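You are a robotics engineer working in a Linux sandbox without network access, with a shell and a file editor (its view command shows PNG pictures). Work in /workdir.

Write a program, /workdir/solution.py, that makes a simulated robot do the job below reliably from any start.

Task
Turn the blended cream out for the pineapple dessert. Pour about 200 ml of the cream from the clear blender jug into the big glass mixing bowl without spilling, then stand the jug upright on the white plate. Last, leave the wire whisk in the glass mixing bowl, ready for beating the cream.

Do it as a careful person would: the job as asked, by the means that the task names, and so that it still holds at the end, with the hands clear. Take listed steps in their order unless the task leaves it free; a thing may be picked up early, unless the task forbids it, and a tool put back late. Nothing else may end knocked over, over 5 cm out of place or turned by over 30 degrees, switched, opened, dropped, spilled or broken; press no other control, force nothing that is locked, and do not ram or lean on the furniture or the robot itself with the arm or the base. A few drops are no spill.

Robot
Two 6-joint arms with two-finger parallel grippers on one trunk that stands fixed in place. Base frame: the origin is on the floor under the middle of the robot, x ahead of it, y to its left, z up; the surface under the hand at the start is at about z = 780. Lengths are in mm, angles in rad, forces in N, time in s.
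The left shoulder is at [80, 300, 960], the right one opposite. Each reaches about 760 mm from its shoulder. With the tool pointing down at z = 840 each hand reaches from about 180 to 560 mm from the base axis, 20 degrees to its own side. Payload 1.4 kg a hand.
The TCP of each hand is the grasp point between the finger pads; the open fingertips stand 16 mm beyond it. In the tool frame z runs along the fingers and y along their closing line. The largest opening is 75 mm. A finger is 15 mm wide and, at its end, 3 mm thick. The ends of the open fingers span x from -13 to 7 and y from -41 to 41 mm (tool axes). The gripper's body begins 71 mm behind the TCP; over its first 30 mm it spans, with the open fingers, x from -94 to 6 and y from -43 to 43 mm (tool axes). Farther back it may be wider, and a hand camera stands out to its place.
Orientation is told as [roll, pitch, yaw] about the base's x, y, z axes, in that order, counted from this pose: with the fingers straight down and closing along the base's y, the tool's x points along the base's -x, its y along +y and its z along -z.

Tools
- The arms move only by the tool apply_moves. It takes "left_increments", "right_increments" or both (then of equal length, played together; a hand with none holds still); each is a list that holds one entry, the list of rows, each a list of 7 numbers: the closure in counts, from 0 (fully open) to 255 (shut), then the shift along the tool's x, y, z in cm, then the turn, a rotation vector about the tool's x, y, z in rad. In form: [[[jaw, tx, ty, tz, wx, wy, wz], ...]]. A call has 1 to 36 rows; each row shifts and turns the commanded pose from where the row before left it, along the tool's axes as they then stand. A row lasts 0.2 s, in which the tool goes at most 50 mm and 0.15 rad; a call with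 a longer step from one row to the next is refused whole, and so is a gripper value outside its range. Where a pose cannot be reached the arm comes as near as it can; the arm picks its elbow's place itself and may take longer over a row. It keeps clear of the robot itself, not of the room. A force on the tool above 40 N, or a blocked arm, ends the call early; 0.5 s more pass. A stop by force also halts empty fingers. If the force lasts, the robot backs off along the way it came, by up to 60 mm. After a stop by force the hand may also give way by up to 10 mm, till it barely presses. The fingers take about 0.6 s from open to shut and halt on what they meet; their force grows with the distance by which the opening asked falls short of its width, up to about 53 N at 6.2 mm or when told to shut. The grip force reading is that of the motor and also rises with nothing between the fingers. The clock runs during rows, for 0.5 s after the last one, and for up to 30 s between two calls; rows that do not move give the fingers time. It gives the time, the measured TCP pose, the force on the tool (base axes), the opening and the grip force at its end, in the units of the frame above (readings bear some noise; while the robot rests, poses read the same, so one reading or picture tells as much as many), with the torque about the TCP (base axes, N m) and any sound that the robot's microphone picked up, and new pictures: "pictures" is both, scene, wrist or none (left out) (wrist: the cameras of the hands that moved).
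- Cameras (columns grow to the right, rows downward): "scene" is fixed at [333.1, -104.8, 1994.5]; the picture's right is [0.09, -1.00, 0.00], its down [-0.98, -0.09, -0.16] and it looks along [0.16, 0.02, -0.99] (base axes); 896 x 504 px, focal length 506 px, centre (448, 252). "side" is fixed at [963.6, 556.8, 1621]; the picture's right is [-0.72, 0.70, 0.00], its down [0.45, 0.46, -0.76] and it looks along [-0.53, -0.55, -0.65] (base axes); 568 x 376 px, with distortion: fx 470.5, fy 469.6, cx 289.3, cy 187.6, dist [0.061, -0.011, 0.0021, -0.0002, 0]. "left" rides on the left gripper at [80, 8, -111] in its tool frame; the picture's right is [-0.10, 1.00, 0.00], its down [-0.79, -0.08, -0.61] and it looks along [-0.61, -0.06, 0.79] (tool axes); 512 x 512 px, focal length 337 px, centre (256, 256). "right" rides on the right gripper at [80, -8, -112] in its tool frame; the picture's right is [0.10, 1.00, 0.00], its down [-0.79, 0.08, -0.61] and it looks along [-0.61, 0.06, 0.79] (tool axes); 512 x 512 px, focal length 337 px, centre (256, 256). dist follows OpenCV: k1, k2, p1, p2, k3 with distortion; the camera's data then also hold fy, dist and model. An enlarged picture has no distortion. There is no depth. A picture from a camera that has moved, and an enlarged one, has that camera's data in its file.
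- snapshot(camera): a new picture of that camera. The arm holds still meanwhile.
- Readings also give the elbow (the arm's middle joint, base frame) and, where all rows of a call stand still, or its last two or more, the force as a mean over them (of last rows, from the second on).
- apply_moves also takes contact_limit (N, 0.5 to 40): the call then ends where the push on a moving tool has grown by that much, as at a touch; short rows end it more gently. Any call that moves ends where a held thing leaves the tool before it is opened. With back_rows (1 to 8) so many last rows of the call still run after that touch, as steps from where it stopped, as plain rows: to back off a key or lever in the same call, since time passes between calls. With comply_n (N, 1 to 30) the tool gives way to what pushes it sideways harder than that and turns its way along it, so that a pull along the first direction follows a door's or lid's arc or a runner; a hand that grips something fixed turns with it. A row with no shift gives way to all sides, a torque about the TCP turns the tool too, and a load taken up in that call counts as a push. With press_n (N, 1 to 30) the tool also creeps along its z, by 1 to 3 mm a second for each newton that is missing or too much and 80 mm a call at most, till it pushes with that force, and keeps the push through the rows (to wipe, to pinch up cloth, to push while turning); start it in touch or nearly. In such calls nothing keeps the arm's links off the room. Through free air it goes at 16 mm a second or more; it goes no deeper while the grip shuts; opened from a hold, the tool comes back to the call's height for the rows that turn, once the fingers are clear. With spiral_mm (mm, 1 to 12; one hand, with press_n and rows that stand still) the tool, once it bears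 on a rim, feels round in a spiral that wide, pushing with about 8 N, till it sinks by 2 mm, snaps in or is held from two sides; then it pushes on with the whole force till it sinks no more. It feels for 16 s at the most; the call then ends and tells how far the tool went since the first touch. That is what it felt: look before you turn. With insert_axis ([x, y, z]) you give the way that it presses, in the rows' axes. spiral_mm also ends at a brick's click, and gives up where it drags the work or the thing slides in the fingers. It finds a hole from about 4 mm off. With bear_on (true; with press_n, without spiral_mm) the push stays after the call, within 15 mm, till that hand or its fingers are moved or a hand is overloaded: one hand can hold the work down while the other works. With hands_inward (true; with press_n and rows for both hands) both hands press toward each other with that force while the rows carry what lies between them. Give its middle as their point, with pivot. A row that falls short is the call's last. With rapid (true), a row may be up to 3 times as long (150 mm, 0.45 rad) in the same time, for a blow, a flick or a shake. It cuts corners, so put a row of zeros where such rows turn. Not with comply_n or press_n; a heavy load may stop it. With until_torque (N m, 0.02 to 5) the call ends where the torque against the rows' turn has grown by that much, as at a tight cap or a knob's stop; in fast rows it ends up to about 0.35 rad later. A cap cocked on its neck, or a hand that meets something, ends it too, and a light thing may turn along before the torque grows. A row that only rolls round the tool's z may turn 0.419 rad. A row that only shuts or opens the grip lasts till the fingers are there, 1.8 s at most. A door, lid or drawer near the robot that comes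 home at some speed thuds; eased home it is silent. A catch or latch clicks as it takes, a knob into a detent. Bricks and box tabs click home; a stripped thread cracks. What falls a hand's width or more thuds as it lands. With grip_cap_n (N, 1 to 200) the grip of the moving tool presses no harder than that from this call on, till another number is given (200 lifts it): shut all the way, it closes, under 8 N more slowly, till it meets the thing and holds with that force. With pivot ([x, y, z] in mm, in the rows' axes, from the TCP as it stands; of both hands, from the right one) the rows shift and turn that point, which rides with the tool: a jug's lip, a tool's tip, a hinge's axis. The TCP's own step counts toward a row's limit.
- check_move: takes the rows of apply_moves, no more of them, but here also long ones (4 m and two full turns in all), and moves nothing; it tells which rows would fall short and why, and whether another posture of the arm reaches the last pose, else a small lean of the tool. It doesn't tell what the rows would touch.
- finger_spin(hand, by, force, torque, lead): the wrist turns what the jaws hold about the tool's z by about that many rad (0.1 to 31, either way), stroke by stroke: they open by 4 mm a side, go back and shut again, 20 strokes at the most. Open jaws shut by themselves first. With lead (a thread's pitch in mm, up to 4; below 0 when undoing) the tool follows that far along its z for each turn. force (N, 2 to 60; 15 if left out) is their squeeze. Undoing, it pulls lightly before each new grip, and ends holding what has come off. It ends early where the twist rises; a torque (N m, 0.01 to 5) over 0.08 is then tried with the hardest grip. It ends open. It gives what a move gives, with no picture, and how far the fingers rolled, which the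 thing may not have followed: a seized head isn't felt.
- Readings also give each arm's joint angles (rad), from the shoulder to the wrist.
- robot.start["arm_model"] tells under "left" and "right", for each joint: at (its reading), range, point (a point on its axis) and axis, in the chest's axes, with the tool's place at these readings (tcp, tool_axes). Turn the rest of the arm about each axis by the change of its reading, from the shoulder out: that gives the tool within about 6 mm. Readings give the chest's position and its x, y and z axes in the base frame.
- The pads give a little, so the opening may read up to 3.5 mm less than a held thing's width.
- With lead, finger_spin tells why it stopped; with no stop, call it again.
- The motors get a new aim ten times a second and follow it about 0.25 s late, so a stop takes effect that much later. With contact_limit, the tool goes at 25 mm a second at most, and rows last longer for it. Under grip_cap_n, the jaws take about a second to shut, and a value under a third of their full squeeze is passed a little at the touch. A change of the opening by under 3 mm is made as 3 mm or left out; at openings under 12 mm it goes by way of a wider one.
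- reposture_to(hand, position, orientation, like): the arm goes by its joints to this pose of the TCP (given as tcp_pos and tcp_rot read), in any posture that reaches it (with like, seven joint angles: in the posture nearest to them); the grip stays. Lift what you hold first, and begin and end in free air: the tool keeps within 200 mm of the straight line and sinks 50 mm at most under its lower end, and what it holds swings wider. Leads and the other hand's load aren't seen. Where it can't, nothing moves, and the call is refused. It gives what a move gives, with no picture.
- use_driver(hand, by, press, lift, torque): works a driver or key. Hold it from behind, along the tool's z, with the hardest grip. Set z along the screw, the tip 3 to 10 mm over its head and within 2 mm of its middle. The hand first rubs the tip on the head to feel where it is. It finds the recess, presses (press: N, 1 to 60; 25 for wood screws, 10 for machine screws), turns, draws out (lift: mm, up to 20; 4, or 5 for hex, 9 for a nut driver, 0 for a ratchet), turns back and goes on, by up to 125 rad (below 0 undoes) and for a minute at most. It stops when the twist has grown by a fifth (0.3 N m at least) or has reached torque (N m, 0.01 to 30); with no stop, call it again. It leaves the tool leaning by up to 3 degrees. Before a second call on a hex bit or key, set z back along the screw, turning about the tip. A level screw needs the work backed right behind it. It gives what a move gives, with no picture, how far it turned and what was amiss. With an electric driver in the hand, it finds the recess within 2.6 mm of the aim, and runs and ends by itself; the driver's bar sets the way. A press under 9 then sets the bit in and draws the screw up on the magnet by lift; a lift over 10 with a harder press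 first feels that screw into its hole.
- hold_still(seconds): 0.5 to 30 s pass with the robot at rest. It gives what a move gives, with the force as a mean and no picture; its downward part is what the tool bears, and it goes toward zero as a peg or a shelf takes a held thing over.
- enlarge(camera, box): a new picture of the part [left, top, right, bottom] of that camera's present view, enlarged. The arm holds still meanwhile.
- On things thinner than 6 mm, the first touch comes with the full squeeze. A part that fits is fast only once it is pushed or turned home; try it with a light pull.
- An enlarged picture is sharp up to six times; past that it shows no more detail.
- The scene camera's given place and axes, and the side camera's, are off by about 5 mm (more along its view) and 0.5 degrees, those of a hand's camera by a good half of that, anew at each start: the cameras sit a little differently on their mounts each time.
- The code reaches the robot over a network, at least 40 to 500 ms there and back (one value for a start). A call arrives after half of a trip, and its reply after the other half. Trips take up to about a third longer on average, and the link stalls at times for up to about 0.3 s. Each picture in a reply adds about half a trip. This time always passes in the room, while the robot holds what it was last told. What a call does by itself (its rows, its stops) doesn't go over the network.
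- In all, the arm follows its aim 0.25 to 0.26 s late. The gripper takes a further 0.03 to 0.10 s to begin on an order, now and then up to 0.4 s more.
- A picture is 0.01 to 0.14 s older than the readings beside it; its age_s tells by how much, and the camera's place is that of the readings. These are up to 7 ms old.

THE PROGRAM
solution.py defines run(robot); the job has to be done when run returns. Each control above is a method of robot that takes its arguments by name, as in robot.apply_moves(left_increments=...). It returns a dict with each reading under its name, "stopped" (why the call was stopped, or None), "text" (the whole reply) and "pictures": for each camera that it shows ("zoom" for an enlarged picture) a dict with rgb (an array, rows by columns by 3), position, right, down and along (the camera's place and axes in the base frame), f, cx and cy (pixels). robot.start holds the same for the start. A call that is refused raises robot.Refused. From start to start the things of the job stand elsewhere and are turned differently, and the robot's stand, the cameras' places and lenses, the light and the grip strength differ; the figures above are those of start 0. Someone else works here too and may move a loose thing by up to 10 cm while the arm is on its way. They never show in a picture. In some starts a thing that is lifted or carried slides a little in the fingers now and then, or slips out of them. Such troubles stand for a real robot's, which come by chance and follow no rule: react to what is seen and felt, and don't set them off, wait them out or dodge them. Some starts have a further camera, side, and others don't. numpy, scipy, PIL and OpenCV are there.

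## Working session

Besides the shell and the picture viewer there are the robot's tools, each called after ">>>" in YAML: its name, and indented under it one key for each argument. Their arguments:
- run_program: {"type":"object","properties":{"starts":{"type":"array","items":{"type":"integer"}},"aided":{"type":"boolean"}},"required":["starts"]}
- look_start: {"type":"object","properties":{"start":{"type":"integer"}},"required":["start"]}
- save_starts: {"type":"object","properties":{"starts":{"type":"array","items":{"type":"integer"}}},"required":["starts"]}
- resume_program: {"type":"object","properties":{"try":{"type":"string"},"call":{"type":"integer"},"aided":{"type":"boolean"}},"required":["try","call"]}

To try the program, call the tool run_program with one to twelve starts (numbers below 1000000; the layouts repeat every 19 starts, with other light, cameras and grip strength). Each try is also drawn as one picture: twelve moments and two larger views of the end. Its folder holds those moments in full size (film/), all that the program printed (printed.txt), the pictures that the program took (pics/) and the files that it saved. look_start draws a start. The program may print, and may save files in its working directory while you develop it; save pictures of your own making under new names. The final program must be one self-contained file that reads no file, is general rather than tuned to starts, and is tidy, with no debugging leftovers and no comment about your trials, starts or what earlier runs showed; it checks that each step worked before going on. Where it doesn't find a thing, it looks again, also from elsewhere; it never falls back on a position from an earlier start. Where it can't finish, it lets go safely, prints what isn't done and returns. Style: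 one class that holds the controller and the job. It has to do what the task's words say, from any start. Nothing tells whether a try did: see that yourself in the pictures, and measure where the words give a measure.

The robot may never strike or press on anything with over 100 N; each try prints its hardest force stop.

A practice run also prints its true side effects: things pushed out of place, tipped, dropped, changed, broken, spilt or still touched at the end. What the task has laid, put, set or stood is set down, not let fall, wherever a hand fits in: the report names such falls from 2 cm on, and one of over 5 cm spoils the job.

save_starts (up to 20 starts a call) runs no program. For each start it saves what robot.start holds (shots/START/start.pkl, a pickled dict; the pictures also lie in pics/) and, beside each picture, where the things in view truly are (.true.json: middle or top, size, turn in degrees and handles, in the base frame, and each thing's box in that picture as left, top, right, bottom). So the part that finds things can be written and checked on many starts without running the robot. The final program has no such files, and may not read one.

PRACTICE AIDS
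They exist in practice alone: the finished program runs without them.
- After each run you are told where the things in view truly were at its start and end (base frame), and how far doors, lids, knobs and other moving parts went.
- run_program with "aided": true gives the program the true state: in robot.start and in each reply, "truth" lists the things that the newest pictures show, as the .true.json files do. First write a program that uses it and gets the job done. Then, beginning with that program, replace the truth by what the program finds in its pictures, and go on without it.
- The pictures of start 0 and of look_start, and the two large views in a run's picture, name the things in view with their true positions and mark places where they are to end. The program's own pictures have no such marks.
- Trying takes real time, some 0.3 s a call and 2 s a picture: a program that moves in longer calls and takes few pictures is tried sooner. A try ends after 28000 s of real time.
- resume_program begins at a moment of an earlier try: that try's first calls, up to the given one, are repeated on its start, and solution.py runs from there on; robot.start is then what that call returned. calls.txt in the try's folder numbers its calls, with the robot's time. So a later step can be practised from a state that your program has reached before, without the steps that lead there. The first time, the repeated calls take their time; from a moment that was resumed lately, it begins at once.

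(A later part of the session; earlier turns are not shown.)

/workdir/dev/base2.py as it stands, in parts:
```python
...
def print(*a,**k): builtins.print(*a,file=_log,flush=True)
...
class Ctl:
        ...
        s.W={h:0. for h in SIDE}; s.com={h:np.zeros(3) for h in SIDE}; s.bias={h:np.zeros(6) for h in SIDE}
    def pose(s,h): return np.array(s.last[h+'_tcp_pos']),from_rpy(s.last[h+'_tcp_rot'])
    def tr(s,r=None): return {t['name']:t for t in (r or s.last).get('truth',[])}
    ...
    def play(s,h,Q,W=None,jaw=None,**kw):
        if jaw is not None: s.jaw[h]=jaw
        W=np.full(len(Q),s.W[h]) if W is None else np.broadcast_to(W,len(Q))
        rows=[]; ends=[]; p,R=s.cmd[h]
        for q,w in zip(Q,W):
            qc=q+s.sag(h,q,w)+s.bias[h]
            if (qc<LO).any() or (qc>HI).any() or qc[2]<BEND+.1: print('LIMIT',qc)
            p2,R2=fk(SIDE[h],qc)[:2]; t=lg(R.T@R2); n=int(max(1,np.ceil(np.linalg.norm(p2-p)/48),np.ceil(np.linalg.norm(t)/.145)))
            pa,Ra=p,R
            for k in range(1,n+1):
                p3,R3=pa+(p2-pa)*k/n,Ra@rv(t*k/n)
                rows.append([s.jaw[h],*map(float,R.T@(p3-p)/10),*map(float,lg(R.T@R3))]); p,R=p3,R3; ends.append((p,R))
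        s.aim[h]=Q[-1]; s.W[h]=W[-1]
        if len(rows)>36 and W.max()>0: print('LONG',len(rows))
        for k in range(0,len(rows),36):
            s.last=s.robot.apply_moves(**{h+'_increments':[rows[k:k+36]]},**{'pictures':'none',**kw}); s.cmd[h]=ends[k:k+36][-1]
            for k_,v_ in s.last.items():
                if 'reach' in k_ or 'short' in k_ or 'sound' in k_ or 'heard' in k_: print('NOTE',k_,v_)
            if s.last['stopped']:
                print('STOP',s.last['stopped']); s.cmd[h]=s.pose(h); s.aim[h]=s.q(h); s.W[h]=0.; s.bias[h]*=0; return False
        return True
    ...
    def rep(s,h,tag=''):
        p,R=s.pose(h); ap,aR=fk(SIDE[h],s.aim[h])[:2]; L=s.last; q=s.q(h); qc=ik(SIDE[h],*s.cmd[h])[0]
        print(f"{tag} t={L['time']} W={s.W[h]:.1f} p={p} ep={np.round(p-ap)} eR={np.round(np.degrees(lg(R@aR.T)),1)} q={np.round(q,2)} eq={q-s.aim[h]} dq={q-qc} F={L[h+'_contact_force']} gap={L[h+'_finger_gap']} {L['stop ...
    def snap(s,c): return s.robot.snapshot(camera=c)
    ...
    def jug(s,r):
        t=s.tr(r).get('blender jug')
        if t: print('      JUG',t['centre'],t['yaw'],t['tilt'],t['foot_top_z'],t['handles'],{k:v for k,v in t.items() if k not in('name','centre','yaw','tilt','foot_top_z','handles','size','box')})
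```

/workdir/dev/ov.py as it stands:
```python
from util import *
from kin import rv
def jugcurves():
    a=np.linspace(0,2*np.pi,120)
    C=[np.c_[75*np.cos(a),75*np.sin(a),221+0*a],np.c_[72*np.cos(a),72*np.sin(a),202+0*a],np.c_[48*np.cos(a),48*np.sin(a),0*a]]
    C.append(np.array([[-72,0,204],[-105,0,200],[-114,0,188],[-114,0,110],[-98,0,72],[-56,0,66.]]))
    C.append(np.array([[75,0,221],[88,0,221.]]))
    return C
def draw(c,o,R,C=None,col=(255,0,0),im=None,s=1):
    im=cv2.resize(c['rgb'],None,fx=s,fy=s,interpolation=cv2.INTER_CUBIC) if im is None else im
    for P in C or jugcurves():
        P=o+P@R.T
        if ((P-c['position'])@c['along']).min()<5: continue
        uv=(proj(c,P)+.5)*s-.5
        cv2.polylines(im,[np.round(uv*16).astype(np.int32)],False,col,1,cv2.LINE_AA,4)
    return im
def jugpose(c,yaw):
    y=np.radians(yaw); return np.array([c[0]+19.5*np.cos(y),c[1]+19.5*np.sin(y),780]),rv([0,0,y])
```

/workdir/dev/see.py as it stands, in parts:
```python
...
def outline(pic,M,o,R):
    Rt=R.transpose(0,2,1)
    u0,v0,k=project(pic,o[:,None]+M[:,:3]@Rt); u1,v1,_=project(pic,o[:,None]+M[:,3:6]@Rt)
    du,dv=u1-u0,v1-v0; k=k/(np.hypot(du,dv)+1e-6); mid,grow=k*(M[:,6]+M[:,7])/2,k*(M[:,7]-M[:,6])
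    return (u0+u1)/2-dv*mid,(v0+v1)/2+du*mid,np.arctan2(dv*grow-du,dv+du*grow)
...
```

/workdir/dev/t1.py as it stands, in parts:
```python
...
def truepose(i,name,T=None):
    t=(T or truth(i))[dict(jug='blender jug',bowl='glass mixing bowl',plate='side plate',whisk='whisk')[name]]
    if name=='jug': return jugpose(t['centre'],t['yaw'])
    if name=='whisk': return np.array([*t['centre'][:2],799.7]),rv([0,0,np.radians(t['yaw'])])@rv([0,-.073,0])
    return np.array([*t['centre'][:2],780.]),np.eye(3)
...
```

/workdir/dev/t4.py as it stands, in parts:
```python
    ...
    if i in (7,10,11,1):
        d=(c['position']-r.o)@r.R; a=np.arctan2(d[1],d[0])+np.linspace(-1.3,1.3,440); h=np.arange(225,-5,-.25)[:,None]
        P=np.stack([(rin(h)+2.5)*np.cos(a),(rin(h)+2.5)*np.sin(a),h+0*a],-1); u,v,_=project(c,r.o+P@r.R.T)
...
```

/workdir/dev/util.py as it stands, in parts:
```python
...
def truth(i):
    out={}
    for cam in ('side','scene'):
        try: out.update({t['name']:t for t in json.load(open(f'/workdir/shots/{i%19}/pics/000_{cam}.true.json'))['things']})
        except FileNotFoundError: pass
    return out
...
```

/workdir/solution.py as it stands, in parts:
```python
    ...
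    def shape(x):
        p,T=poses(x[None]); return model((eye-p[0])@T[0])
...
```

View /tmp/a.png

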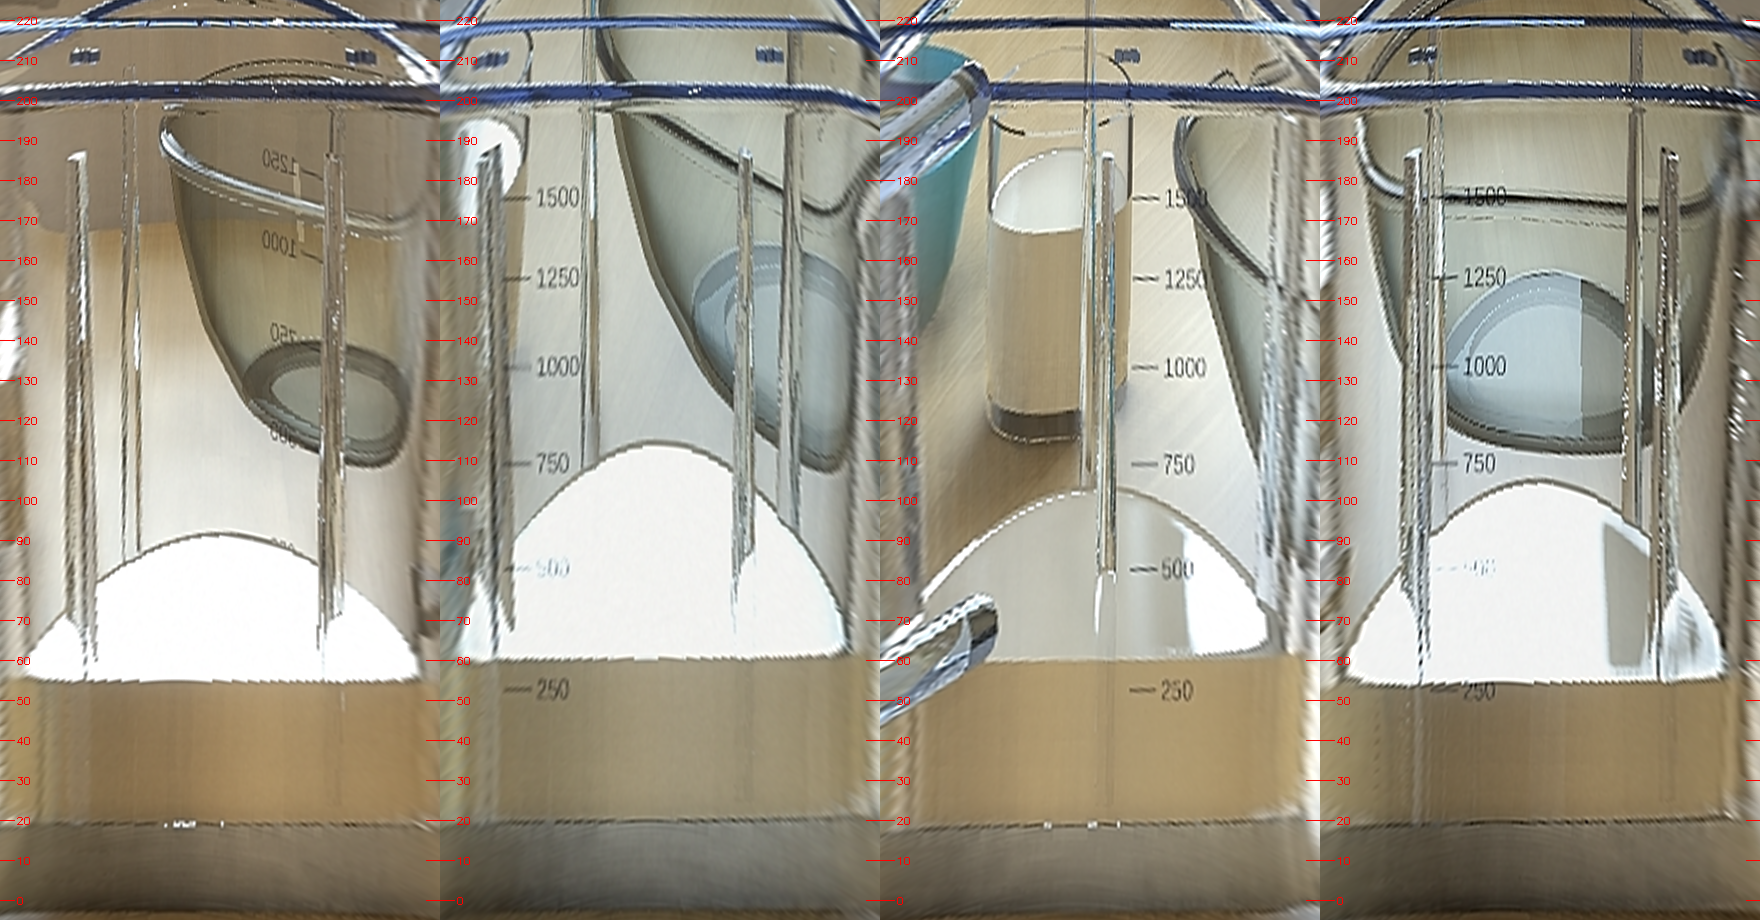

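```bash
cd /workdir/dev; python - <<'EOF'
from t1 import *
for i in range(19):
    T=truth(i); T.update({k:v for k,v in truth(i+19).items() if k not in T})
    o,R=truepose(i,'jug'); hd=(T['blender jug']['yaw']+360)%360-180
    f=lambda k:'%4d,%4d'%tuple(T[k]['centre'][:2]) if k in T else '    -    '
    print('%2d jug %4d,%4d hd %4d'%(i,o[0],o[1],hd),'| dial',f('blender speed dial'),'| cup',f('small black cup'),'| glass',f('drinking glass'),'| bowl',f('glass mixing bowl'),'| plate',f('side plate'),'| whisk',f('whisk'),T['whisk']['yaw'])
T=truth(5)
for k in ('blender speed dial','small black cup','drinking glass','teaspoon'): print(k,T.get(k,{}).get('size'))
h=np.arange(18.25,220,.5)[:,None]; r=46+.113*(h-18)
for lip in (69,72,81):
  out=[]
  for th in range(68,90,2):
    t=np.radians(th); x0=lip-(220-h)/np.tan(t); c=np.clip(x0/r,-1,1)
    out.append(round((r*r*(np.arccos(c)-c*np.sqrt(1-c*c))).sum()*.5/1000))
  print(lip,dict(zip(range(68,90,2),out)))
EOF
```

```text
 0 jug  630, -61 hd  142 | dial  757, -41 | cup  748, 145 | glass  758,-240 | bowl  581,-351 | plate  468, 302 | whisk  372, -78 -91.0
 1 jug  643, -43 hd  175 | dial     -     | cup  798, 145 | glass  808,-240 | bowl  563,-398 | plate  494, 236 | whisk  446, -65 89.0
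 2 jug  707, -35 hd -171 | dial     -     | cup  798, 145 | glass  808,-240 | bowl  620,-270 | plate  570, 210 | whisk  460, -80 -90.0
 3 jug  637, -21 hd  179 | dial     -     | cup  798, 145 | glass  808,-240 | bowl  627,-265 | plate  533, 309 | whisk  441,-139 -98.0
 4 jug  628,  -1 hd -104 | dial  757, -41 | cup  748, 145 | glass  758,-240 | bowl  550,-405 | plate  482, 248 | whisk  410, -80 -90.0
 5 jug  641, -15 hd  101 | dial     -     | cup  748, 195 | glass  758,-190 | bowl  583,-256 | plate  457, 320 | whisk  410, -30 -90.0
 6 jug  597, -48 hd  114 | dial  757, -41 | cup  748, 145 | glass  758,-240 | bowl  530,-377 | plate  481, 249 | whisk  410, -80 -90.0
 7 jug  629,   0 hd    5 | dial     -     | cup  798, 195 | glass  808,-190 | bowl  629,-253 | plate  629, 239 | whisk  445, -45 83.0
 8 jug  689,  69 hd  161 | dial     -     | cup  798, 245 | glass  808,-140 | bowl  620,-170 | plate  502, 357 | whisk  447,   8 83.0
 9 jug  672,  -2 hd  -80 | dial     -     | cup  798, 195 | glass  808,-190 | bowl  608,-345 | plate  518, 316 | whisk  483,  53 -106.0
10 jug  605,  82 hd   80 | dial  757,  59 | cup  748, 245 | glass  758,-140 | bowl  570,-170 | plate  459, 363 | whisk  392, -41 -90.0
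11 jug  660,  71 hd   -5 | dial     -     | cup  798, 245 | glass  808,-140 | bowl  620,-170 | plate  494, 347 | whisk  460,  20 -90.0
12 jug  657, -10 hd  132 | dial     -     | cup  798, 195 | glass  808,-190 | bowl  632,-338 | plate  588, 282 | whisk  460, -30 -90.0
13 jug  652,  42 hd  -85 | dial     -     | cup  748, 195 | glass  758,-190 | bowl  585,-241 | plate  442, 204 | whisk  401,-120 -92.0
14 jug  749,  49 hd  -85 | dial     -     | cup     -     | glass     -     | bowl  670,-220 | plate  556, 293 | whisk  488, -55 99.0
15 jug  554,  16 hd  -68 | dial     -     | cup  748, 195 | glass  758,-190 | bowl  565,-343 | plate  461, 344 | whisk  410, -30 -90.0
16 jug  650,  30 hd   90 | dial     -     | cup  798, 195 | glass  808,-190 | bowl  613,-195 | plate  571, 275 | whisk  438, -22 -89.0
17 jug  659,  64 hd   92 | dial     -     | cup  798, 195 | glass  808,-190 | bowl  592,-338 | plate  482, 307 | whisk  429,  12 93.0
18 jug  637,  28 hd  158 | dial     -     | cup  748, 195 | glass  758,-190 | bowl  583,-223 | plate  485, 338 | whisk  410, -30 -90.0
blender speed dial None
small black cup [69.0, 69.0, 56.0]
drinking glass [79.0, 79.0, 92.0]
teaspoon [140.0, 29.0, 14.0]
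69 {68: 427, 70: 350, 72: 277, 74: 209, 76: 148, 78: 93, 80: 47, 82: 13, 84: 0, 86: 0, 88: 0}
72 {68: 376, 70: 301, 72: 231, 74: 167, 76: 110, 78: 62, 80: 24, 82: 2, 84: 0, 86: 0, 88: 0}
81 {68: 245, 70: 180, 72: 122, 74: 73, 76: 35, 78: 9, 80: 0, 82: 0, 84: 0, 86: 0, 88: 0}
```

```bash
mkdir -p /workdir/dev/v1; cd /workdir/dev; cat > sol.py <<'EOF'
"""Pour 200 ml of cream from the blender jug into the glass bowl, stand the jug on the plate
and leave the whisk in the bowl.

Things are found by laying their outlines over the camera pictures. The arms are steered in joint
space, with the sag of their soft joints under the jug's weight added to every command.
Lengths are in mm, angles in rad, forces in N, volumes in ml.
"""
from types import SimpleNamespace

import cv2
import numpy as np
from scipy.ndimage import maximum_filter1d, uniform_filter1d
from scipy.spatial.transform import Rotation

TABLE = 780.0
PORTION = 200.0
UP = np.array([0.0, 0.0, 1.0])

# ---------------------------------------------------------------- arms

SIDES = {"left": 1, "right": -1}
POINTING_DOWN = np.diag([-1.0, 1.0, -1.0])
LOWER = np.array([-2.583, -1.536, 0.36, -1.536, -1.536, -2.059])
UPPER = np.array([2.583, 2.059, 3.054, 1.536, 1.536, 2.059])
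UPPER_ARM, FOREARM, ELBOW_BEND, WRIST, HAND_Z, HAND_X = 264.0, 252.2, 0.2402, 74.0, 166.3, 44.0
STIFFNESS = np.array([80.0, 80.0, 80.0, 10.0, 10.0, 10.0])  # N m per rad
MAX_SAG = 70.0  # a call that ends with the tool much farther from its command counts as blocked
PARKED = np.array([0.0, -0.35, 1.45, 1.45, 0.0, 0.0])
RAISED = np.array([0.0, -0.4, 1.5, 0.5, 0.0, 0.0])
OPEN, AJAR, SHUT = 0, 120, 255


def turn(vector):
    return Rotation.from_rotvec(vector).as_matrix()


def turn_vector(R):
    return Rotation.from_matrix(R).as_rotvec()


def heading(yaw, tilt=0.0):
    """Axes turned about the vertical by yaw, with their x then dipped by tilt."""
    return turn(np.multiply.outer(yaw, UP)) @ turn(np.multiply.outer(tilt, [0.0, 1.0, 0.0]))


def yaw_of(R):
    return np.arctan2(-R[0, 1], R[1, 1])


def tilt_of(R):
    return np.arctan2(-R[2, 0], R[2, 2])


def wrap(angle):
    return (angle + np.pi) % (2 * np.pi) - np.pi


def ease(n):
    t = np.arange(1, n + 1) / n
    return t * t * (3 - 2 * t)


def forward(side, q):
    """Joint angles (..., 6) -> TCP, tool axes, a point on each joint and each joint's axis."""
    q1, q2, q3, q4, q5, q6 = np.moveaxis(np.asarray(q, float)[..., None], -2, 0)
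    out = np.concatenate([np.cos(q1), np.sin(q1), 0 * q1], -1)
    across = np.cross(UP, out)

    def link(angle):
        return np.sin(angle) * out + np.cos(angle) * UP

    base = np.array([60.0, 300.0 * side, 960.0]) + 0 * out
    shoulder = base + 20 * out
    elbow = shoulder + UPPER_ARM * link(q2)
    wrist = elbow + FOREARM * link(q2 + q3 - ELBOW_BEND)
    pitch = q2 + q3 + q4
    hand = wrist + WRIST * link(pitch)
    under = link(pitch + np.pi / 2)
    z = link(pitch) * np.cos(q5) + across * np.sin(q5)
    x = under * np.cos(q6) + np.cross(z, under) * np.sin(q6)
    return (hand + HAND_Z * z + HAND_X * x, np.stack([x, np.cross(z, x), z], -1),
            np.stack([base, shoulder, elbow, wrist, hand, hand], -2),
            np.stack([UP + 0 * out, across, across, across, -under, z], -2))


def inverse(side, p, R):
    """TCP and tool axes -> joint angles and their least distance from a limit."""
    x, z = R[..., :, 0], R[..., :, 2]
    hand = p - HAND_Z * z - HAND_X * x - [60.0, 300.0 * side, 960.0]
    q1 = np.arctan2(hand[..., 1], hand[..., 0])
    out = np.stack([np.cos(q1), np.sin(q1), 0 * q1], -1)
    q5 = np.arcsin(np.clip((z * np.cross(UP, out)).sum(-1), -1, 1))
    pitch = wrap(np.arctan2((z * out).sum(-1), z[..., 2]) - np.pi / 2) + np.pi / 2
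    under = np.cos(pitch)[..., None] * out - np.sin(pitch)[..., None] * UP
    q6 = np.arctan2((np.cross(under, x) * z).sum(-1), (under * x).sum(-1))
    reach = np.hypot(hand[..., 0], hand[..., 1]) - 20 - WRIST * np.sin(pitch)
    height = hand[..., 2] - WRIST * np.cos(pitch)
    cosine = (reach ** 2 + height ** 2 - UPPER_ARM ** 2 - FOREARM ** 2) / (2 * UPPER_ARM * FOREARM)
    bend = np.arccos(np.clip(cosine, -1, 1))
    q2 = np.arctan2(reach, height) - np.arctan2(FOREARM * np.sin(bend), UPPER_ARM + FOREARM * np.cos(bend))
    q3 = bend + ELBOW_BEND
    q = np.stack([q1, q2, q3, pitch - q2 - q3, q5, q6], -1)
    return q, np.minimum(q - LOWER, UPPER - q).min(-1)


def counter_sag(side, q, weight, centre):
    """Joint angles to command so that the arm stands at q with a weight at centre (tool axes)."""
    p, R, points, axes = forward(side, q)
    lever = ((p + R @ centre)[..., None, :] - points) / 1000
    return q + np.cross(axes, lever)[..., 2] * np.asarray(weight)[..., None] / STIFFNESS


def hand_balls(side):
    """Balls (x, y, z, radius in tool axes) that enclose a hand and its camera."""
    pairs = [(-3, 22, 8, 9), (-10, 25, -12, 16), (-20, 29, -38, 22), (-22, 34, -58, 22), (-66, 34, -58, 22),
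             (-20, 30, -85, 28), (-68, 30, -85, 28)]
    return np.array([(x, s * y, z, r) for x, y, z, r in pairs for s in (1, -1)]
                    + [(-44, 0, -125, 36), (-44, 0, -166, 45), (-95, 0, -166, 35), (80, 8 * side, -114, 20),
                       (35, 0, -115, 14)], float)


def place(points, origin, R):
    return origin[..., None, :] + points[:, :3] @ np.swapaxes(R, -1, -2)


def gaps(centres, radii, posts):
    """Sideways and upward gaps between balls and upright cylinders (x, y, radius, top)."""
    aside = np.hypot(centres[..., None, 0] - posts[:, 0], centres[..., None, 1] - posts[:, 1]) - posts[:, 2]
    return aside - radii[:, None], centres[..., None, 2] - posts[:, 3] - radii[:, None]


def clearance(side, q, posts, carried=np.zeros((0, 4))):
    """Least gap between the cylinders and the arm with the balls that it carries."""
    p, R, points, _ = forward(side, q)
    balls = np.vstack([hand_balls(side), carried])
    t = np.linspace(0.25, 1, 4)[:, None]
    links = [points[..., k, None, :] * (1 - t) + points[..., k + 1, None, :] * t for k in (1, 2)]
    centres = np.concatenate([place(balls, p, R)] + links, -2)
    return np.maximum(*gaps(centres, np.r_[balls[:, 3], np.full(8, 42.0)], posts)).min((-1, -2))


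# ---------------------------------------------------------------- pictures

BLUE, EDGE, PALE = range(3)  # a blue line, any edge, an edge from warm to pale
DIRECTIONS = 12


def project(picture, points):
    """Column, row and pixels per mm of points in a picture."""
    d = points - picture["position"]
    z = np.maximum(d @ picture["along"], 1.0)
    x, y = d @ picture["right"] / z, d @ picture["down"] / z
    if picture.get("dist") is not None:
        k1, k2, p1, p2, k3 = picture["dist"]
        r2 = np.minimum(x * x + y * y, 1.5)
        gain = 1 + r2 * (k1 + r2 * (k2 + r2 * k3))
        x, y = (x * gain + 2 * p1 * x * y + p2 * (r2 + 2 * x * x), y * gain + p1 * (r2 + 2 * y * y) + 2 * p2 * x * y)
    f = picture["f"]
    return picture["cx"] + f * x - 0.5, picture["cy"] + picture.get("fy", f) * y - 0.5, f / z


def blur(image, width):
    return cv2.GaussianBlur(image, (0, 0), float(width))


def slopes(image):
    return cv2.Sobel(image, -1, 1, 0, scale=1 / 8), cv2.Sobel(image, -1, 0, 1, scale=1 / 8)


def line_maps(picture, near):
    """How much each pixel looks like a piece of outline: [coarse to fine, kind, direction, row, column]."""
    scale = min(float(project(picture, near)[2]), 2.5)
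    light = np.log(picture["rgb"].astype(np.float32) + 15)
    tint = light[..., 2] - light[..., 0]
    thickness = max(0.7, 1.1 * scale)
    bx, by = slopes(blur(tint, thickness))
    (bxx, bxy), byy = slopes(bx), slopes(by)[1]
    gx, gy = slopes(blur(light.mean(-1), 0.7))
    tx, ty = slopes(blur(tint, 1.0))
    maps = np.zeros((3, 3, DIRECTIONS, tint.shape[0] + 2, tint.shape[1] + 2), np.float16)
    for k in range(DIRECTIONS):
        c, s = float(np.cos(np.pi * k / DIRECTIONS)), float(np.sin(np.pi * k / DIRECTIONS))
        ridge = -(c * c * bxx + 2 * c * s * bxy + s * s * byy) - np.abs(s * s * bxx - 2 * c * s * bxy + c * c * byy)
        ridge = np.maximum(ridge, 0) * (thickness ** 2 + 1)
        edge = np.hypot(c * gx + s * gy, 2 * (c * tx + s * ty)) - 2 * np.hypot(c * gy - s * gx, 2 * (c * ty - s * tx))
        edge = np.maximum(edge, 0)
        for kind, sign in enumerate((ridge / (ridge + 0.04), edge / (edge + 0.03), np.tanh((c * tx + s * ty) / 0.04))):
            clutter = 0.7 * cv2.blur(cv2.blur(sign, (21, 21)), (21, 21))
            for level, width in enumerate((max(2.0, 3.0 * scale), max(1.2, 1.3 * scale), 0.6)):
                maps[level, kind, k, 1:-1, 1:-1] = blur(sign, width) - clutter
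    return maps


def stroke(points, kind, weight, aside=0.0):
    """Outline rows for a polyline; aside shifts it sideways in the picture, as the flank of a tube."""
    n = len(points) - 1
    aside = np.broadcast_to(aside, n + 1)
    return np.c_[points[:-1], points[1:], aside[:-1], aside[1:], np.full(n, kind), np.full(n, weight / n)]


def flanks(points, radius, weight):
    return np.vstack([stroke(points, EDGE, weight / 2, s * np.asarray(radius)) for s in (1, -1)])


def circle(radius, height, n=48):
    a = np.linspace(0, 2 * np.pi, n + 1)
    radius = radius / np.cos(np.pi / n)
    return np.c_[radius * np.cos(a), radius * np.sin(a), height + 0 * a]


def divide(corners, n):
    corners = np.array(corners, float)
    way = np.r_[0, np.cumsum(np.linalg.norm(np.diff(corners, axis=0), axis=1))]
    return np.stack([np.interp(np.linspace(0, way[-1], n + 1), way, c) for c in corners.T], 1)


def trace(picture, outline, origins, axes):
    """Column, row and normal direction of each piece of an outline, for many poses."""
    u0, v0, scale = project(picture, place(outline, origins, axes))
    u1, v1, _ = project(picture, place(outline[:, 3:], origins, axes))
    du, dv = u1 - u0, v1 - v0
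    scale = scale / (np.hypot(du, dv) + 1e-6)
    aside, flare = scale * (outline[:, 6] + outline[:, 7]) / 2, scale * (outline[:, 7] - outline[:, 6])
    return (u0 + u1) / 2 - dv * aside, (v0 + v1) / 2 + du * aside, np.arctan2(dv * flare - du, dv + du * flare)


def match(picture, maps, outline, origins, axes):
    """How well the outline lies on the picture in each of the poses."""
    u, v, normal = trace(picture, outline, origins, axes)
    k = np.rint(normal * (DIRECTIONS / np.pi)).astype(int)
    kind = outline[:, 8].astype(int)
    row, column = (np.clip(a + 1.5, 0, n - 1).astype(int) for a, n in zip((v, u), maps.shape[2:]))
    found = maps[kind, k % DIRECTIONS, row, column].astype(np.float32)
    return np.where((kind == PALE) & (k % (2 * DIRECTIONS) >= DIRECTIONS), -found, found) @ outline[:, 9]


def fit(picture, outline, origin, R, spread, rng, tries=6000, keep=3):
    """The pose near the given one in which the outline matches best.

    spread holds the doubt in x, y, z and in the turns about them; a wide one is searched evenly."""
    maps, spread = picture["maps"], np.array(spread, float)
    pivot = np.average(outline[:, :3], 0, np.abs(outline[:, 9]))
    wide = spread > [45, 45, 45, 1.5, 1.5, 1.5]

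    def poses(x):
        x = x * spread
        axes = turn(x[:, 3:] * [1, 1, 0]) @ turn(x[:, 3:] * UP) @ R
        return origin + R @ pivot + x[:, :3] - axes @ pivot, axes

    def value(x, level):
        return match(picture, maps[level], outline, *poses(x)) - 0.002 * (x * x) @ ~wide

    seeds = np.where(wide, rng.uniform(-1, 1, (tries, 6)), rng.normal(size=(tries, 6)))
    promise = np.concatenate([value(x, 0) for x in np.array_split(seeds, tries // 500)])
    step = np.minimum(1, np.array([10, 10, 10, 0.12, 0.12, 0.12]) / spread)
    results = []
    for _ in range(keep):
        x, cover = seeds[promise.argmax()], np.diag(step ** 2)
        promise[np.linalg.norm((seeds - x) / step, axis=1) < 3] = -np.inf
        for level in [0] * 6 + [1] * 7 + [2] * 7:
            trials = x + rng.normal(size=(200, 6)) @ np.linalg.cholesky(cover + 1e-10 * np.eye(6)).T
            best = trials[np.argsort(-value(trials, level))[:18]]
            cover = 0.35 * cover + 0.78 * (best - x).T @ (best - x) / len(best)
            x = best.mean(0)
        results.append((value(x[None], 2)[0], x))
    score, x = max(results, key=lambda result: result[0])
    origins, axes = poses(x[None])
    return SimpleNamespace(origin=origins[0], R=axes[0], score=score, picture=picture)


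# ---------------------------------------------------------------- the things, each in its own axes

# Jug: origin under its middle, x toward the spout. Whisk: origin at its middle, x toward the wires.
HANDLE = [(-72, 0, 203), (-101, 0, 201), (-108.5, 0, 196), (-113, 0, 187), (-110, 0, 111), (-93.5, 0, 75),
          (-60, 0, 68.5)]
LIP = np.array([83.0, 0.0, 220.0])
JUG_CENTRE = np.array([-8.0, 0.0, 85.0])
JUG_WEIGHT = 5.8
JUG_FLOOR, JUG_BORE, JUG_TAPER = 18.0, 46.0, 0.113
JUG_BALLS = np.vstack([np.c_[circle(r - 8, h, 12)[1:], np.full(12, 8.0)]
                       for r, h in ((47, 8), (54, 60), (61, 115), (67, 170), (74, 213))]
                      + [np.c_[divide(HANDLE, 7), np.full(8, 9.0)], [(76, 0, 213, 8)]])
BOWL_RADIUS, BOWL_HEIGHT = 116.0, 101.0
PLATE_FLOOR = 9.0
WHISK_HEIGHT, WHISK_SLOPE = 19.7, -0.073
WHISK_BALLS = np.array([(-130, 0, 0, 14), (-95, 0, 0, 14), (-60, 0, 0, 14), (-25, 0, 0, 14), (10, 0, 0, 14),
                        (45, 0, 0, 20), (82, 0, 0, 28), (117, 0, 0, 28)], float)


def jug_outline():
    rim = circle(73.8 + 9 * np.exp(-(wrap(np.linspace(0, 2 * np.pi, 65)) / 0.22) ** 2), 220, 64)
    return np.vstack([stroke(circle(69.8, 202.5), BLUE, 0.35), stroke(rim, BLUE, 0.17), stroke(rim, EDGE, 0.1),
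                      stroke(circle(47, 17.5, 24), EDGE, 0.1), flanks(divide(HANDLE, 24), 8.1, 0.21),
                      flanks(divide([(0, 0, 21), (0, 0, 195)], 10), np.linspace(50, 69.5, 11), 0.07)])


def bowl_outline():
    axis = divide([(0, 0, 10), (0, 0, 90)], 12)
    rings = ((114.5, 98, 64, 0.3), (109, 100, 64, 0.3), (47, 6, 32, 0.1), (62, 8, 32, 0.1))
    return np.vstack([stroke(circle(r, h, n), EDGE, weight) for r, h, n, weight in rings]
                     + [flanks(axis, np.interp(axis[:, 2], [10, 37, 63, 90], [66, 90, 102, 109]), 0.2)])


def plate_outline():
    return np.vstack([stroke(circle(99, 19, 64), kind, 0.5) for kind in (EDGE, PALE)])


def whisk_outline():
    x = np.array([-18, 0, 20, 40, 60, 78, 92, 106, 118, 128, 136, 141])
    r = np.array([5, 7, 11, 16.5, 22, 26, 27.3, 26.3, 22.5, 17, 10, 3])
    wires = [stroke(np.c_[x, r * np.cos(a), r * np.sin(a)], EDGE, 0.06) for a in np.arange(10) * np.pi / 5]
    ends = [stroke(circle(9, end, 8)[:, [2, 0, 1]], EDGE, 0.05) for end in (-132, -20)]
    grip = divide([(-130, 0, 0), (-24, 0, 0)], 12)
    steel = [flanks(grip, 9.8, 0.3), stroke(grip, PALE, 0.1, 9.8), stroke(grip[::-1], PALE, 0.1, 9.8)]
    bare = [flanks(divide([(a, 0, 0), (b, 0, 0)], 4), aside, -0.1) for a, b, aside in
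            ((-200, -155, 10), (-200, -155, 20), (-110, -10, 26), (160, 205, 10), (160, 205, 24))]
    return np.vstack(wires + ends + steel + bare)


# middle, size: what an enlarged picture has to show; region: x, y and how far round it to search;
# sure: the least match that counts as seen.
THINGS = {
    "jug": SimpleNamespace(outline=jug_outline(), middle=[-10, 0, 115], size=170, sure=0.25,
                           region=(620, 20, 220, 280)),
    "bowl": SimpleNamespace(outline=bowl_outline(), middle=[0, 0, 55], size=150, sure=0.16,
                            region=(590, -260, 200, 280)),
    "plate": SimpleNamespace(outline=plate_outline(), middle=[0, 0, 15], size=135, sure=0.33,
                             region=(540, 280, 210, 260)),
    "whisk": SimpleNamespace(outline=whisk_outline(), middle=[0, 0, 0], size=190, sure=0.25,
                             region=(460, -20, 170, 280)),
}


def jug_radius(level):
    return JUG_BORE + JUG_TAPER * (level - JUG_FLOOR)


def jug_volume(level):
    return np.pi / (3000 * JUG_TAPER) * (jug_radius(level) ** 3 - JUG_BORE ** 3)


def grip_pose(hand_side, point, pitch):
    """TCP and tool axes for fingers that come along the jug's y and close along its x."""
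    R = heading(hand_side * np.pi / 2, pitch - np.pi / 2) @ POINTING_DOWN
    return np.array(point, float) + 12 * R[:, 2], R


# One finger goes through the handle, from the one or the other side of the jug.
HANDLE_GRIPS = {way: grip_pose(way, (-111, 0, 148), 0.09) for way in (1, -1)}
APPROACH = ((120, 215), (120, 45), (75, 20), (50, 0), (0, 0))  # mm before and above the grip
HOVER = 30.0


class Unfinished(Exception):
    """The job cannot be carried on."""


class Slipped(Exception):
    """The jug has left the fingers, or the arm that carries it has been stopped."""
EOF
cat > job.py <<'EOF'


class CreamJob:
    def __init__(self, robot):
        self.robot = robot
        self.reading = robot.start
        self.rng = np.random.default_rng(0)
        self.arms = {}
        for name, side in SIDES.items():
            arm = SimpleNamespace(name=name, side=side, jaw=OPEN, load=0.0, centre=np.zeros(3))
            self.arms[name] = arm
            self.resync(arm)
        self.seen = {}  # origin and axes of each thing, as the scene camera has them
        self.hold = None  # how the jug sits in a hand
        self.volume = 270.0
        self.back = 700.0  # beyond this x the table is taken to be crowded

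    # ------------------------------------------------------------ moving an arm

    def pose(self, arm):
        rpy = self.reading[arm.name + "_tcp_rot"]
        return np.array(self.reading[arm.name + "_tcp_pos"]), Rotation.from_euler("xyz", rpy).as_matrix() @ POINTING_DOWN

    def joints(self, arm):
        return inverse(arm.side, *self.pose(arm))[0]

    def gap(self, arm):
        return self.reading[arm.name + "_finger_gap"]

    def resync(self, arm):
        """Take the arm to be commanded to where it stands."""
        arm.command, arm.aim, arm.trim = self.pose(arm), self.joints(arm), np.zeros(6)

    def play(self, arm, path, load=None, jaw=None):
        """Run through joint angles, one row each, bearing the given weights. False if stopped."""
        arm.jaw = arm.jaw if jaw is None else jaw
        path = np.array(path)
        load = np.broadcast_to(arm.load if load is None else load, len(path))
        commands = np.clip(counter_sag(arm.side, path, load, arm.centre) + arm.trim, LOWER + 0.015, UPPER - 0.015)
        targets, turns = forward(arm.side, commands)[:2]
        sags = np.linalg.norm(targets - forward(arm.side, path)[0], axis=1)
        p, R = arm.command
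        steps = []
        for target, axes, sag in zip(targets, turns, sags):
            swing = turn_vector(R.T @ axes)
            n = int(max(np.linalg.norm(target - p) / 48, np.linalg.norm(swing) / 0.145)) + 1
            shift = (target - p) / n
            for _ in range(n):
                row = [arm.jaw, *(R.T @ shift / 10).tolist(), *(swing / n).tolist()]
                p, R = p + shift, R @ turn(swing / n)
                steps.append((row, (p, R), sag))
        arm.aim, arm.load = path[-1], float(load[-1])
        while steps:
            n = len(steps)
            if n > 36:
                n = min(range(36, 11, -1), key=lambda k: max(steps[k - 1][2], MAX_SAG - 15))
            rows = [[step[0] for step in steps[:n]]]
            self.reading = self.robot.apply_moves(**{arm.name + "_increments": rows}, pictures="none")
            arm.command, steps = steps[n - 1][1], steps[n:]
            if self.reading["stopped"]:
                self.resync(arm)
                arm.load = 0.0
                return False
        return True

    def straight(self, arm, p, R=None, step=20.0, jaw=None):
        p0, R0 = forward(arm.side, arm.aim)[:2]
        swing = turn_vector(R0.T @ (R0 if R is None else R))
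        t = ease(int(1.5 * max(np.linalg.norm(p - p0) / step, np.linalg.norm(swing) / 0.1)) + 2)[:, None]
        return self.play(arm, inverse(arm.side, p0 + (p - p0) * t, R0 @ turn(swing * t))[0], jaw=jaw)

    def set_jaw(self, arm, jaw):
        return self.play(arm, [arm.aim] * 8, jaw=jaw)

    def trim(self, arm):
        """Make up for the part of the way that the joints' friction has held back."""
        arm.trim = np.clip(arm.trim + 0.7 * (arm.aim - self.joints(arm)), -0.05, 0.05)

    def posts(self, *but):
        """The table and all that stands on it, as upright cylinders (x, y, radius, top)."""
        rows = [(0, 0, 1e4, TABLE - 25), (self.back + 1e4, 0, 1e4, TABLE + 95), (self.back + 65 + 1e4, 0, 1e4, TABLE + 155)]
        shapes = {"bowl": [(0, BOWL_RADIUS, BOWL_HEIGHT)], "plate": [(0, 100, 20)],
                  "jug": [(4, 80, 221), (-105, 18, 212)],
                  "whisk": [(x, r + 4, WHISK_HEIGHT + r - WHISK_SLOPE * x) for x, _, _, r in WHISK_BALLS]}
        for name, (origin, R) in self.seen.items():
            if name not in but:
                rows += [(*(origin + x * R[:, 0])[:2], r, TABLE + top) for x, r, top in shapes[name]]
        return np.array(rows, float)

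    def travel(self, arm, goal, jaw=None, carried=np.zeros((0, 4))):
        """Swing to the joint angles goal, over the top of whatever is in the way."""
        def raised(q):
            return np.r_[q[0], RAISED[1:4], q[4:]]

        def drawn_in(q):
            return np.r_[q[0], RAISED[1:]]

        start, posts, ways = arm.aim, self.posts(), []
        for stops in ([], [raised((start + goal) / 2)], [raised(start), raised(goal)], [drawn_in(start), drawn_in(goal)]):
            corners = [start, *stops, goal]
            path = np.vstack([a + (b - a) * ease(int(np.abs(b - a).max() / 0.08) + 2)[:, None]
                              for a, b in zip(corners, corners[1:])])
            room = clearance(arm.side, path, posts, carried)
            ways.append((min(room.min() - min(room[0], room[-1], 55) + 5, 0), path))
        arm.trim = np.zeros(6)
        if not self.play(arm, max(ways, key=lambda way: way[0])[1], jaw=jaw):
            raise Unfinished(f"the {arm.name} arm was stopped on its way")

    def park(self, arm):
        self.travel(arm, PARKED, AJAR)

    # ------------------------------------------------------------ looking

    def picture(self, camera, near, size=None):
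        """A new picture with its line maps; with a size, enlarged to that much round the point near."""
        if size is None:
            picture = self.robot.snapshot(camera=camera)["pictures"][camera]
        else:
            whole = (self.robot.snapshot(camera=camera) if camera in SIDES else self.robot.start)["pictures"][camera]
            u, v, scale = project(whole, near)
            rows, columns = whole["rgb"].shape[:2]
            half = min(size * scale, rows / 2 - 1)
            u, v = np.clip(u, half, columns - half), np.clip(v, half, rows - half)
            box = [int(edge) for edge in (u - half, v - half, u + half, v + half)]
            picture = self.robot.enlarge(camera=camera, box=box)["pictures"]["zoom"]
        return {**picture, "maps": line_maps(picture, near)}

    def look(self, name, origin, R, spread, camera="scene", tries=6000):
        """Fit a thing that is about in this pose. None if it does not show there."""
        thing = THINGS[name]
        picture = self.picture(camera, origin + R @ thing.middle, None if camera in SIDES else thing.size)
        found = fit(picture, thing.outline, origin, R, spread, self.rng, tries)
        return found if found.score > thing.sure * (0.5 if camera in SIDES else 1) else None

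    @staticmethod
    def resting(name, origin, yaw):
        if name == "whisk":
            return np.r_[origin[:2], TABLE + WHISK_HEIGHT], heading(yaw, WHISK_SLOPE)
        return np.r_[origin[:2], TABLE], heading(yaw)

    def overlook(self, arm, spot):
        """Aim a hand's camera at a spot on the table, from high up."""
        out = spot[:2] - [60, 300 * arm.side]
        pitch = np.pi / 2 + np.arctan2(390, np.linalg.norm(out) - 110) + 0.27
        bend = min(pitch - 1.1, 1.45)
        self.travel(arm, np.array([np.arctan2(out[1], out[0]), pitch - 1.45 - bend, 1.45, bend, 0, 0]), OPEN)

    def search(self, name):
        """Hunt for a thing all over its part of the table, with one camera after another."""
        thing = THINGS[name]
        x, y, half_x, half_y = thing.region
        centre, R = self.resting(name, np.array([x, y]), 0.0)
        yaw = np.pi if name in ("jug", "whisk") else 1e-3
        near, far = ("left", "right") if y > 100 else ("right", "left")
        views = [("scene", 0), (near, 0)] if name in ("jug", "plate") else [(near, 0), ("scene", 0)]
        for camera, aside in views + [("side", 0), (near, 130), (near, -130), (far, 0)]:
            if camera in SIDES:
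                self.overlook(self.arms[camera], centre + [0, aside, 0])
                picture, doubt = self.picture(camera, centre), [10, 0.05, 0.05]
                self.park(self.arms[camera])
            elif camera in self.robot.start["pictures"]:
                picture, doubt = self.picture(camera, centre + thing.middle, half_y + 60), [5, 0.008, 0.008]
            else:
                continue
            found = fit(picture, thing.outline, centre, R, [half_x, half_y, *doubt, yaw], self.rng, 60000, 8)
            if found.score > 0.8 * thing.sure:
                guess = self.resting(name, found.origin, yaw_of(found.R))
                found = self.look(name, *guess, [30, 30, 6, 0.008, 0.008, min(yaw, 0.15)], tries=12000)
                if found:
                    return found
        raise Unfinished(f"the {name} is nowhere to be seen")

    def locate(self, name):
        """Find a thing anew, first where it last stood. Returns the fit."""
        found = None
        if name in self.seen:
            found = self.look(name, *self.seen[name], [12, 12, 6, 0.008, 0.008, 0.05])
        found = found or self.search(name)
        self.seen[name] = self.resting(name, found.origin, yaw_of(found.R))
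        return found

    def cream_in_jug(self, jug):
        """Volume of cream in a fitted, upright jug."""
        levels = np.arange(22.0, 130.0, 0.25)
        signs = [match(jug.picture, jug.picture["maps"][2], stroke(circle(jug_radius(h), h, 96), EDGE, 1.0),
                       jug.origin[None], jug.R[None])[0] for h in levels]
        return float(jug_volume(levels[np.convolve(signs, np.hanning(7), "same").argmax()]))

    # ------------------------------------------------------------ planning for the jug

    def weight(self):
        return JUG_WEIGHT + 0.0098 * self.volume

    @staticmethod
    def hand_at(arm, grip, origins, axes, before=0.0, above=0.0):
        """Joint angles and their margin for a grip on the jug in these poses."""
        R = axes @ grip[1]
        return inverse(arm.side, origins + axes @ grip[0] - before * R[..., 2] + above * UP, R)

    def approach_ease(self, arm, grip, origins, axes):
        """Positive where a hand can come down and take the standing jug; the more the better."""
        posts, worst = self.posts("jug"), 1.0
        for before, above in APPROACH:
            q, margin = self.hand_at(arm, grip, origins, axes, before, above)
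            room = clearance(arm.side, q, posts)
            worst = np.minimum(worst, np.minimum((margin - 0.12) / 0.2, (room - 12) / 30))
        return worst

    def bearing_ease(self, arm, grip, origins, axes):
        """Positive where an arm can hold the jug still in the air; the more the better."""
        q, margin = self.hand_at(arm, grip, origins, axes)
        command = counter_sag(arm.side, q, self.weight(), grip[1].T @ (JUG_CENTRE - grip[0]))
        sag = np.linalg.norm(forward(arm.side, command)[0] - forward(arm.side, q)[0], axis=-1)
        return np.minimum(np.minimum((margin - 0.14) / 0.2, (MAX_SAG - sag) / 20), 1.0)

    def headroom(self, arm, grip, origins, axes, aside=22.0):
        """By how much the jug and the hand on it would have to rise to pass over everything."""
        balls = hand_balls(arm.side)
        balls = np.vstack([JUG_BALLS, np.c_[place(balls, *grip), balls[:, 3]]])
        beside, over = gaps(place(balls, origins, axes), balls[:, 3], self.posts("jug")[1:])
        return np.where(beside < aside, 20 - over, 0).max((-1, -2)).clip(0)

    def route(self, arm, grip, start, goal):
        """Poses (x, y, z, yaw, tilt) that take the jug from start to goal clear of everything."""
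        goal = np.r_[goal[:3], start[3] + wrap(goal[3] - start[3]), goal[4]]
        change = np.abs(goal - start)
        n = int(np.clip(max(np.linalg.norm(change[:3]) / 14, np.hypot(*change[3:]) / 0.06), 5, 23))
        way = start + (goal - start) * np.r_[0, ease(n)][:, None]
        axes = heading(way[:, 3], way[:, 4])
        lowest = (place(JUG_BALLS, way[:, :3], axes)[..., 2] - JUG_BALLS[:, 3]).min(-1)
        rise = np.maximum(self.headroom(arm, grip, way[:, :3], axes), TABLE + HOVER - lowest)
        way[:, 2] += uniform_filter1d(maximum_filter1d(rise, 5), 5)

        def shift(a, b):
            return a + (b - a) * ease(int(min(np.ceil(abs(b[2] - a[2]) / 8 - 0.2), 6)) or 1)[:, None]

        return np.vstack([shift(start, way[0]), way[1:], shift(way[-1], goal)])

    def best_goal(self, arm, grip, start, goals, merit):
        """Of these poses of the jug, the one of most merit to which the arm can carry it."""
        for k in np.argsort(-merit)[:25]:
            if merit[k] <= 0:
                break
            if start is None:
                return goals[k]
            way = self.route(arm, grip, start, goals[k])
            q, margin = self.hand_at(arm, grip, way[:, :3], heading(way[:, 3], way[:, 4]))
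            if margin.min() > 0.03 and np.abs(np.diff(q, axis=0)).max() < 0.45:
                return goals[k]
        return None

    def over_bowl(self, yaw, tilt):
        """Pose of the jug with its lip a little short of the bowl's middle, as low as the rim allows."""
        yaw, tilt = np.broadcast_arrays(yaw, tilt)
        height = BOWL_HEIGHT + 20 + 95 / np.tan(np.minimum(tilt, 1.35) + 0.11)
        lip = self.seen["bowl"][0] - 25 * heading(yaw)[..., 0] + height[..., None] * UP
        return np.concatenate([lip - heading(yaw, tilt) @ LIP, yaw[..., None], tilt[..., None]], -1)

    def pouring_goal(self, arm, grip, start=None):
        yaws, merit = np.radians(np.arange(-180, 180, 5.0)), 1.0
        for tilt in (1.45, 1.25, 1.0):
            goals = self.over_bowl(yaws, tilt)
            origins, axes = goals[:, :3], heading(yaws, goals[:, 4])
            blocked = self.headroom(arm, grip, origins, axes, 5.0) > 12
            merit = np.minimum(merit, self.bearing_ease(arm, grip, origins, axes) - 9 * blocked)
        return self.best_goal(arm, grip, start, goals, merit)

    def plate_goal(self, arm, grip, start=None):
        yaws = np.radians(np.arange(-180, 180, 5.0))
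        origins, axes = self.seen["plate"][0] + PLATE_FLOOR * UP + 0 * yaws[:, None], heading(yaws)
        merit = np.minimum(self.approach_ease(arm, grip, origins, axes),
                           self.bearing_ease(arm, grip, origins + HOVER * UP, axes))
        return self.best_goal(arm, grip, start, np.c_[origins + HOVER * UP, yaws, 0 * yaws], merit)

    def swapping_goal(self, arm, grip, start, takers):
        """A free place on the table where this hand can leave the jug to one of the takers."""
        x, y, yaws = (a.ravel() for a in np.meshgrid(np.arange(500, 700, 25.0), np.arange(-125, 230, 25.0),
                                                     np.radians(np.arange(-180, 180, 10.0))))
        origins, axes = np.c_[x, y, TABLE + 0 * x], heading(yaws)
        merit = self.bearing_ease(arm, grip, origins + HOVER * UP, axes)
        origins, axes, yaws, merit = (a[merit > 0] for a in (origins, axes, yaws, merit))
        room = np.maximum(*gaps(place(JUG_BALLS, origins, axes), JUG_BALLS[:, 3], self.posts("jug")[1:])).min((-1, -2))
        merit = np.min([merit, (room - 25) / 25, self.approach_ease(arm, grip, origins, axes),
                        np.max([self.approach_ease(*taker, origins, axes) for taker in takers], 0)], 0)
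        merit = merit / (1 + np.linalg.norm(origins[:, :2] - start[:2], axis=1) / 600)
        return self.best_goal(arm, grip, start, np.c_[origins + HOVER * UP, yaws, 0 * yaws], merit)

    # ------------------------------------------------------------ handling the jug

    def reach_for_jug(self, arm, grip, jaw):
        """Bring the open fingers to a grip on the standing jug, guided by the hand's camera."""
        self.travel(arm, self.hand_at(arm, grip, *self.seen["jug"], *APPROACH[0])[0], jaw)
        before = self.seen["jug"]
        if not self.look("jug", *before, [6, 6, 6, 0.008, 0.008, 0.03]):
            return False
        origin, R = before[0] + 10 * UP, before[1]
        doubts = ([18, 18, 15, 0.07, 0.07, 0.07], [6, 6, 6, 0.02, 0.02, 0.02], None, None)
        for k, ((gap, above), doubt) in enumerate(zip(APPROACH[1:], doubts)):
            axes = R @ grip[1]
            went = self.straight(arm, origin + R @ grip[0] - gap * axes[:, 2] + above * UP, axes, (35, 18, 12, 10)[k])
            found = went and (self.look("jug", origin, R, doubt, arm.name, 12000) if doubt else True)
            if not found:
                self.withdraw(arm, 120 - gap)
                return False
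            if doubt:
                origin, R = found.origin, found.R
            if k:
                self.trim(arm)
        return True

    def withdraw(self, arm, back=120.0):
        """Draw the fingers out along their length and rise above the jug."""
        p, R = forward(arm.side, arm.aim)[:2]
        arm.trim = np.zeros(6)
        for share, above in ((0.45, 0), (0.65, 20), (1, 45), (1, 215)):
            self.straight(arm, p - share * back * R[:, 2] + above * UP, step=12 + above / 7)

    def let_go(self, arm, jaw=AJAR):
        self.hold = None
        self.play(arm, [self.joints(arm)] * 2, load=0.0)
        self.set_jaw(arm, jaw)
        self.withdraw(arm)
        self.park(arm)

    def take_jug(self, arm, grip):
        if not self.reach_for_jug(arm, grip, AJAR):
            self.park(arm)
            return
        self.set_jaw(arm, SHUT)
        found = self.look("jug", *self.seen["jug"], [10, 10, 6, 0.01, 0.01, 0.06])
        if not found or not 11 < self.gap(arm) < 20:
            self.let_go(arm)
            return
        arm.aim, arm.trim = self.joints(arm), np.zeros(6)
        self.hold = SimpleNamespace(arm=arm, nominal=grip, standing=True)
        self.tie(*self.resting("jug", found.origin, yaw_of(found.R)))

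    def tie(self, origin, R):
        """Note where the held jug is while the arm aims as it does now."""
        hold = self.hold
        p, axes = forward(hold.arm.side, hold.arm.aim)[:2]
        hold.grip = (hold.nominal[0], R.T @ axes)
        hold.offset = p - origin - R @ hold.grip[0]
        hold.origin, hold.R = origin, R
        hold.pose = np.r_[origin, yaw_of(R), tilt_of(R)]
        hold.arm.centre = hold.nominal[1].T @ (JUG_CENTRE - hold.nominal[0])

    def move_jug(self, way, load=None):
        """Take the held jug through the poses of way."""
        hold = self.hold
        arm, axes = hold.arm, heading(way[:, 3], way[:, 4])
        path = self.hand_at(arm, hold.grip, way[:, :3] + hold.offset, axes)[0]
        load = np.broadcast_to(self.weight() if load is None else load, len(path))
        path += (arm.aim - self.hand_at(arm, hold.grip, hold.pose[:3] + hold.offset, heading(*hold.pose[3:]))[0]) \
            * (1 - np.linspace(0, 1, min(len(path), 4) + 1)[1:].take(range(len(path)), mode="clip"))[:, None]
        hold.pose, hold.origin, hold.R = way[-1], way[-1, :3], axes[-1]
        if not self.play(arm, path, load) or self.gap(arm) < 8:
            raise Slipped

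    def carry(self, goal):
        hold = self.hold
        way = self.route(hold.arm, hold.grip, hold.pose, goal)
        load = np.full(len(way), self.weight())
        if hold.standing:
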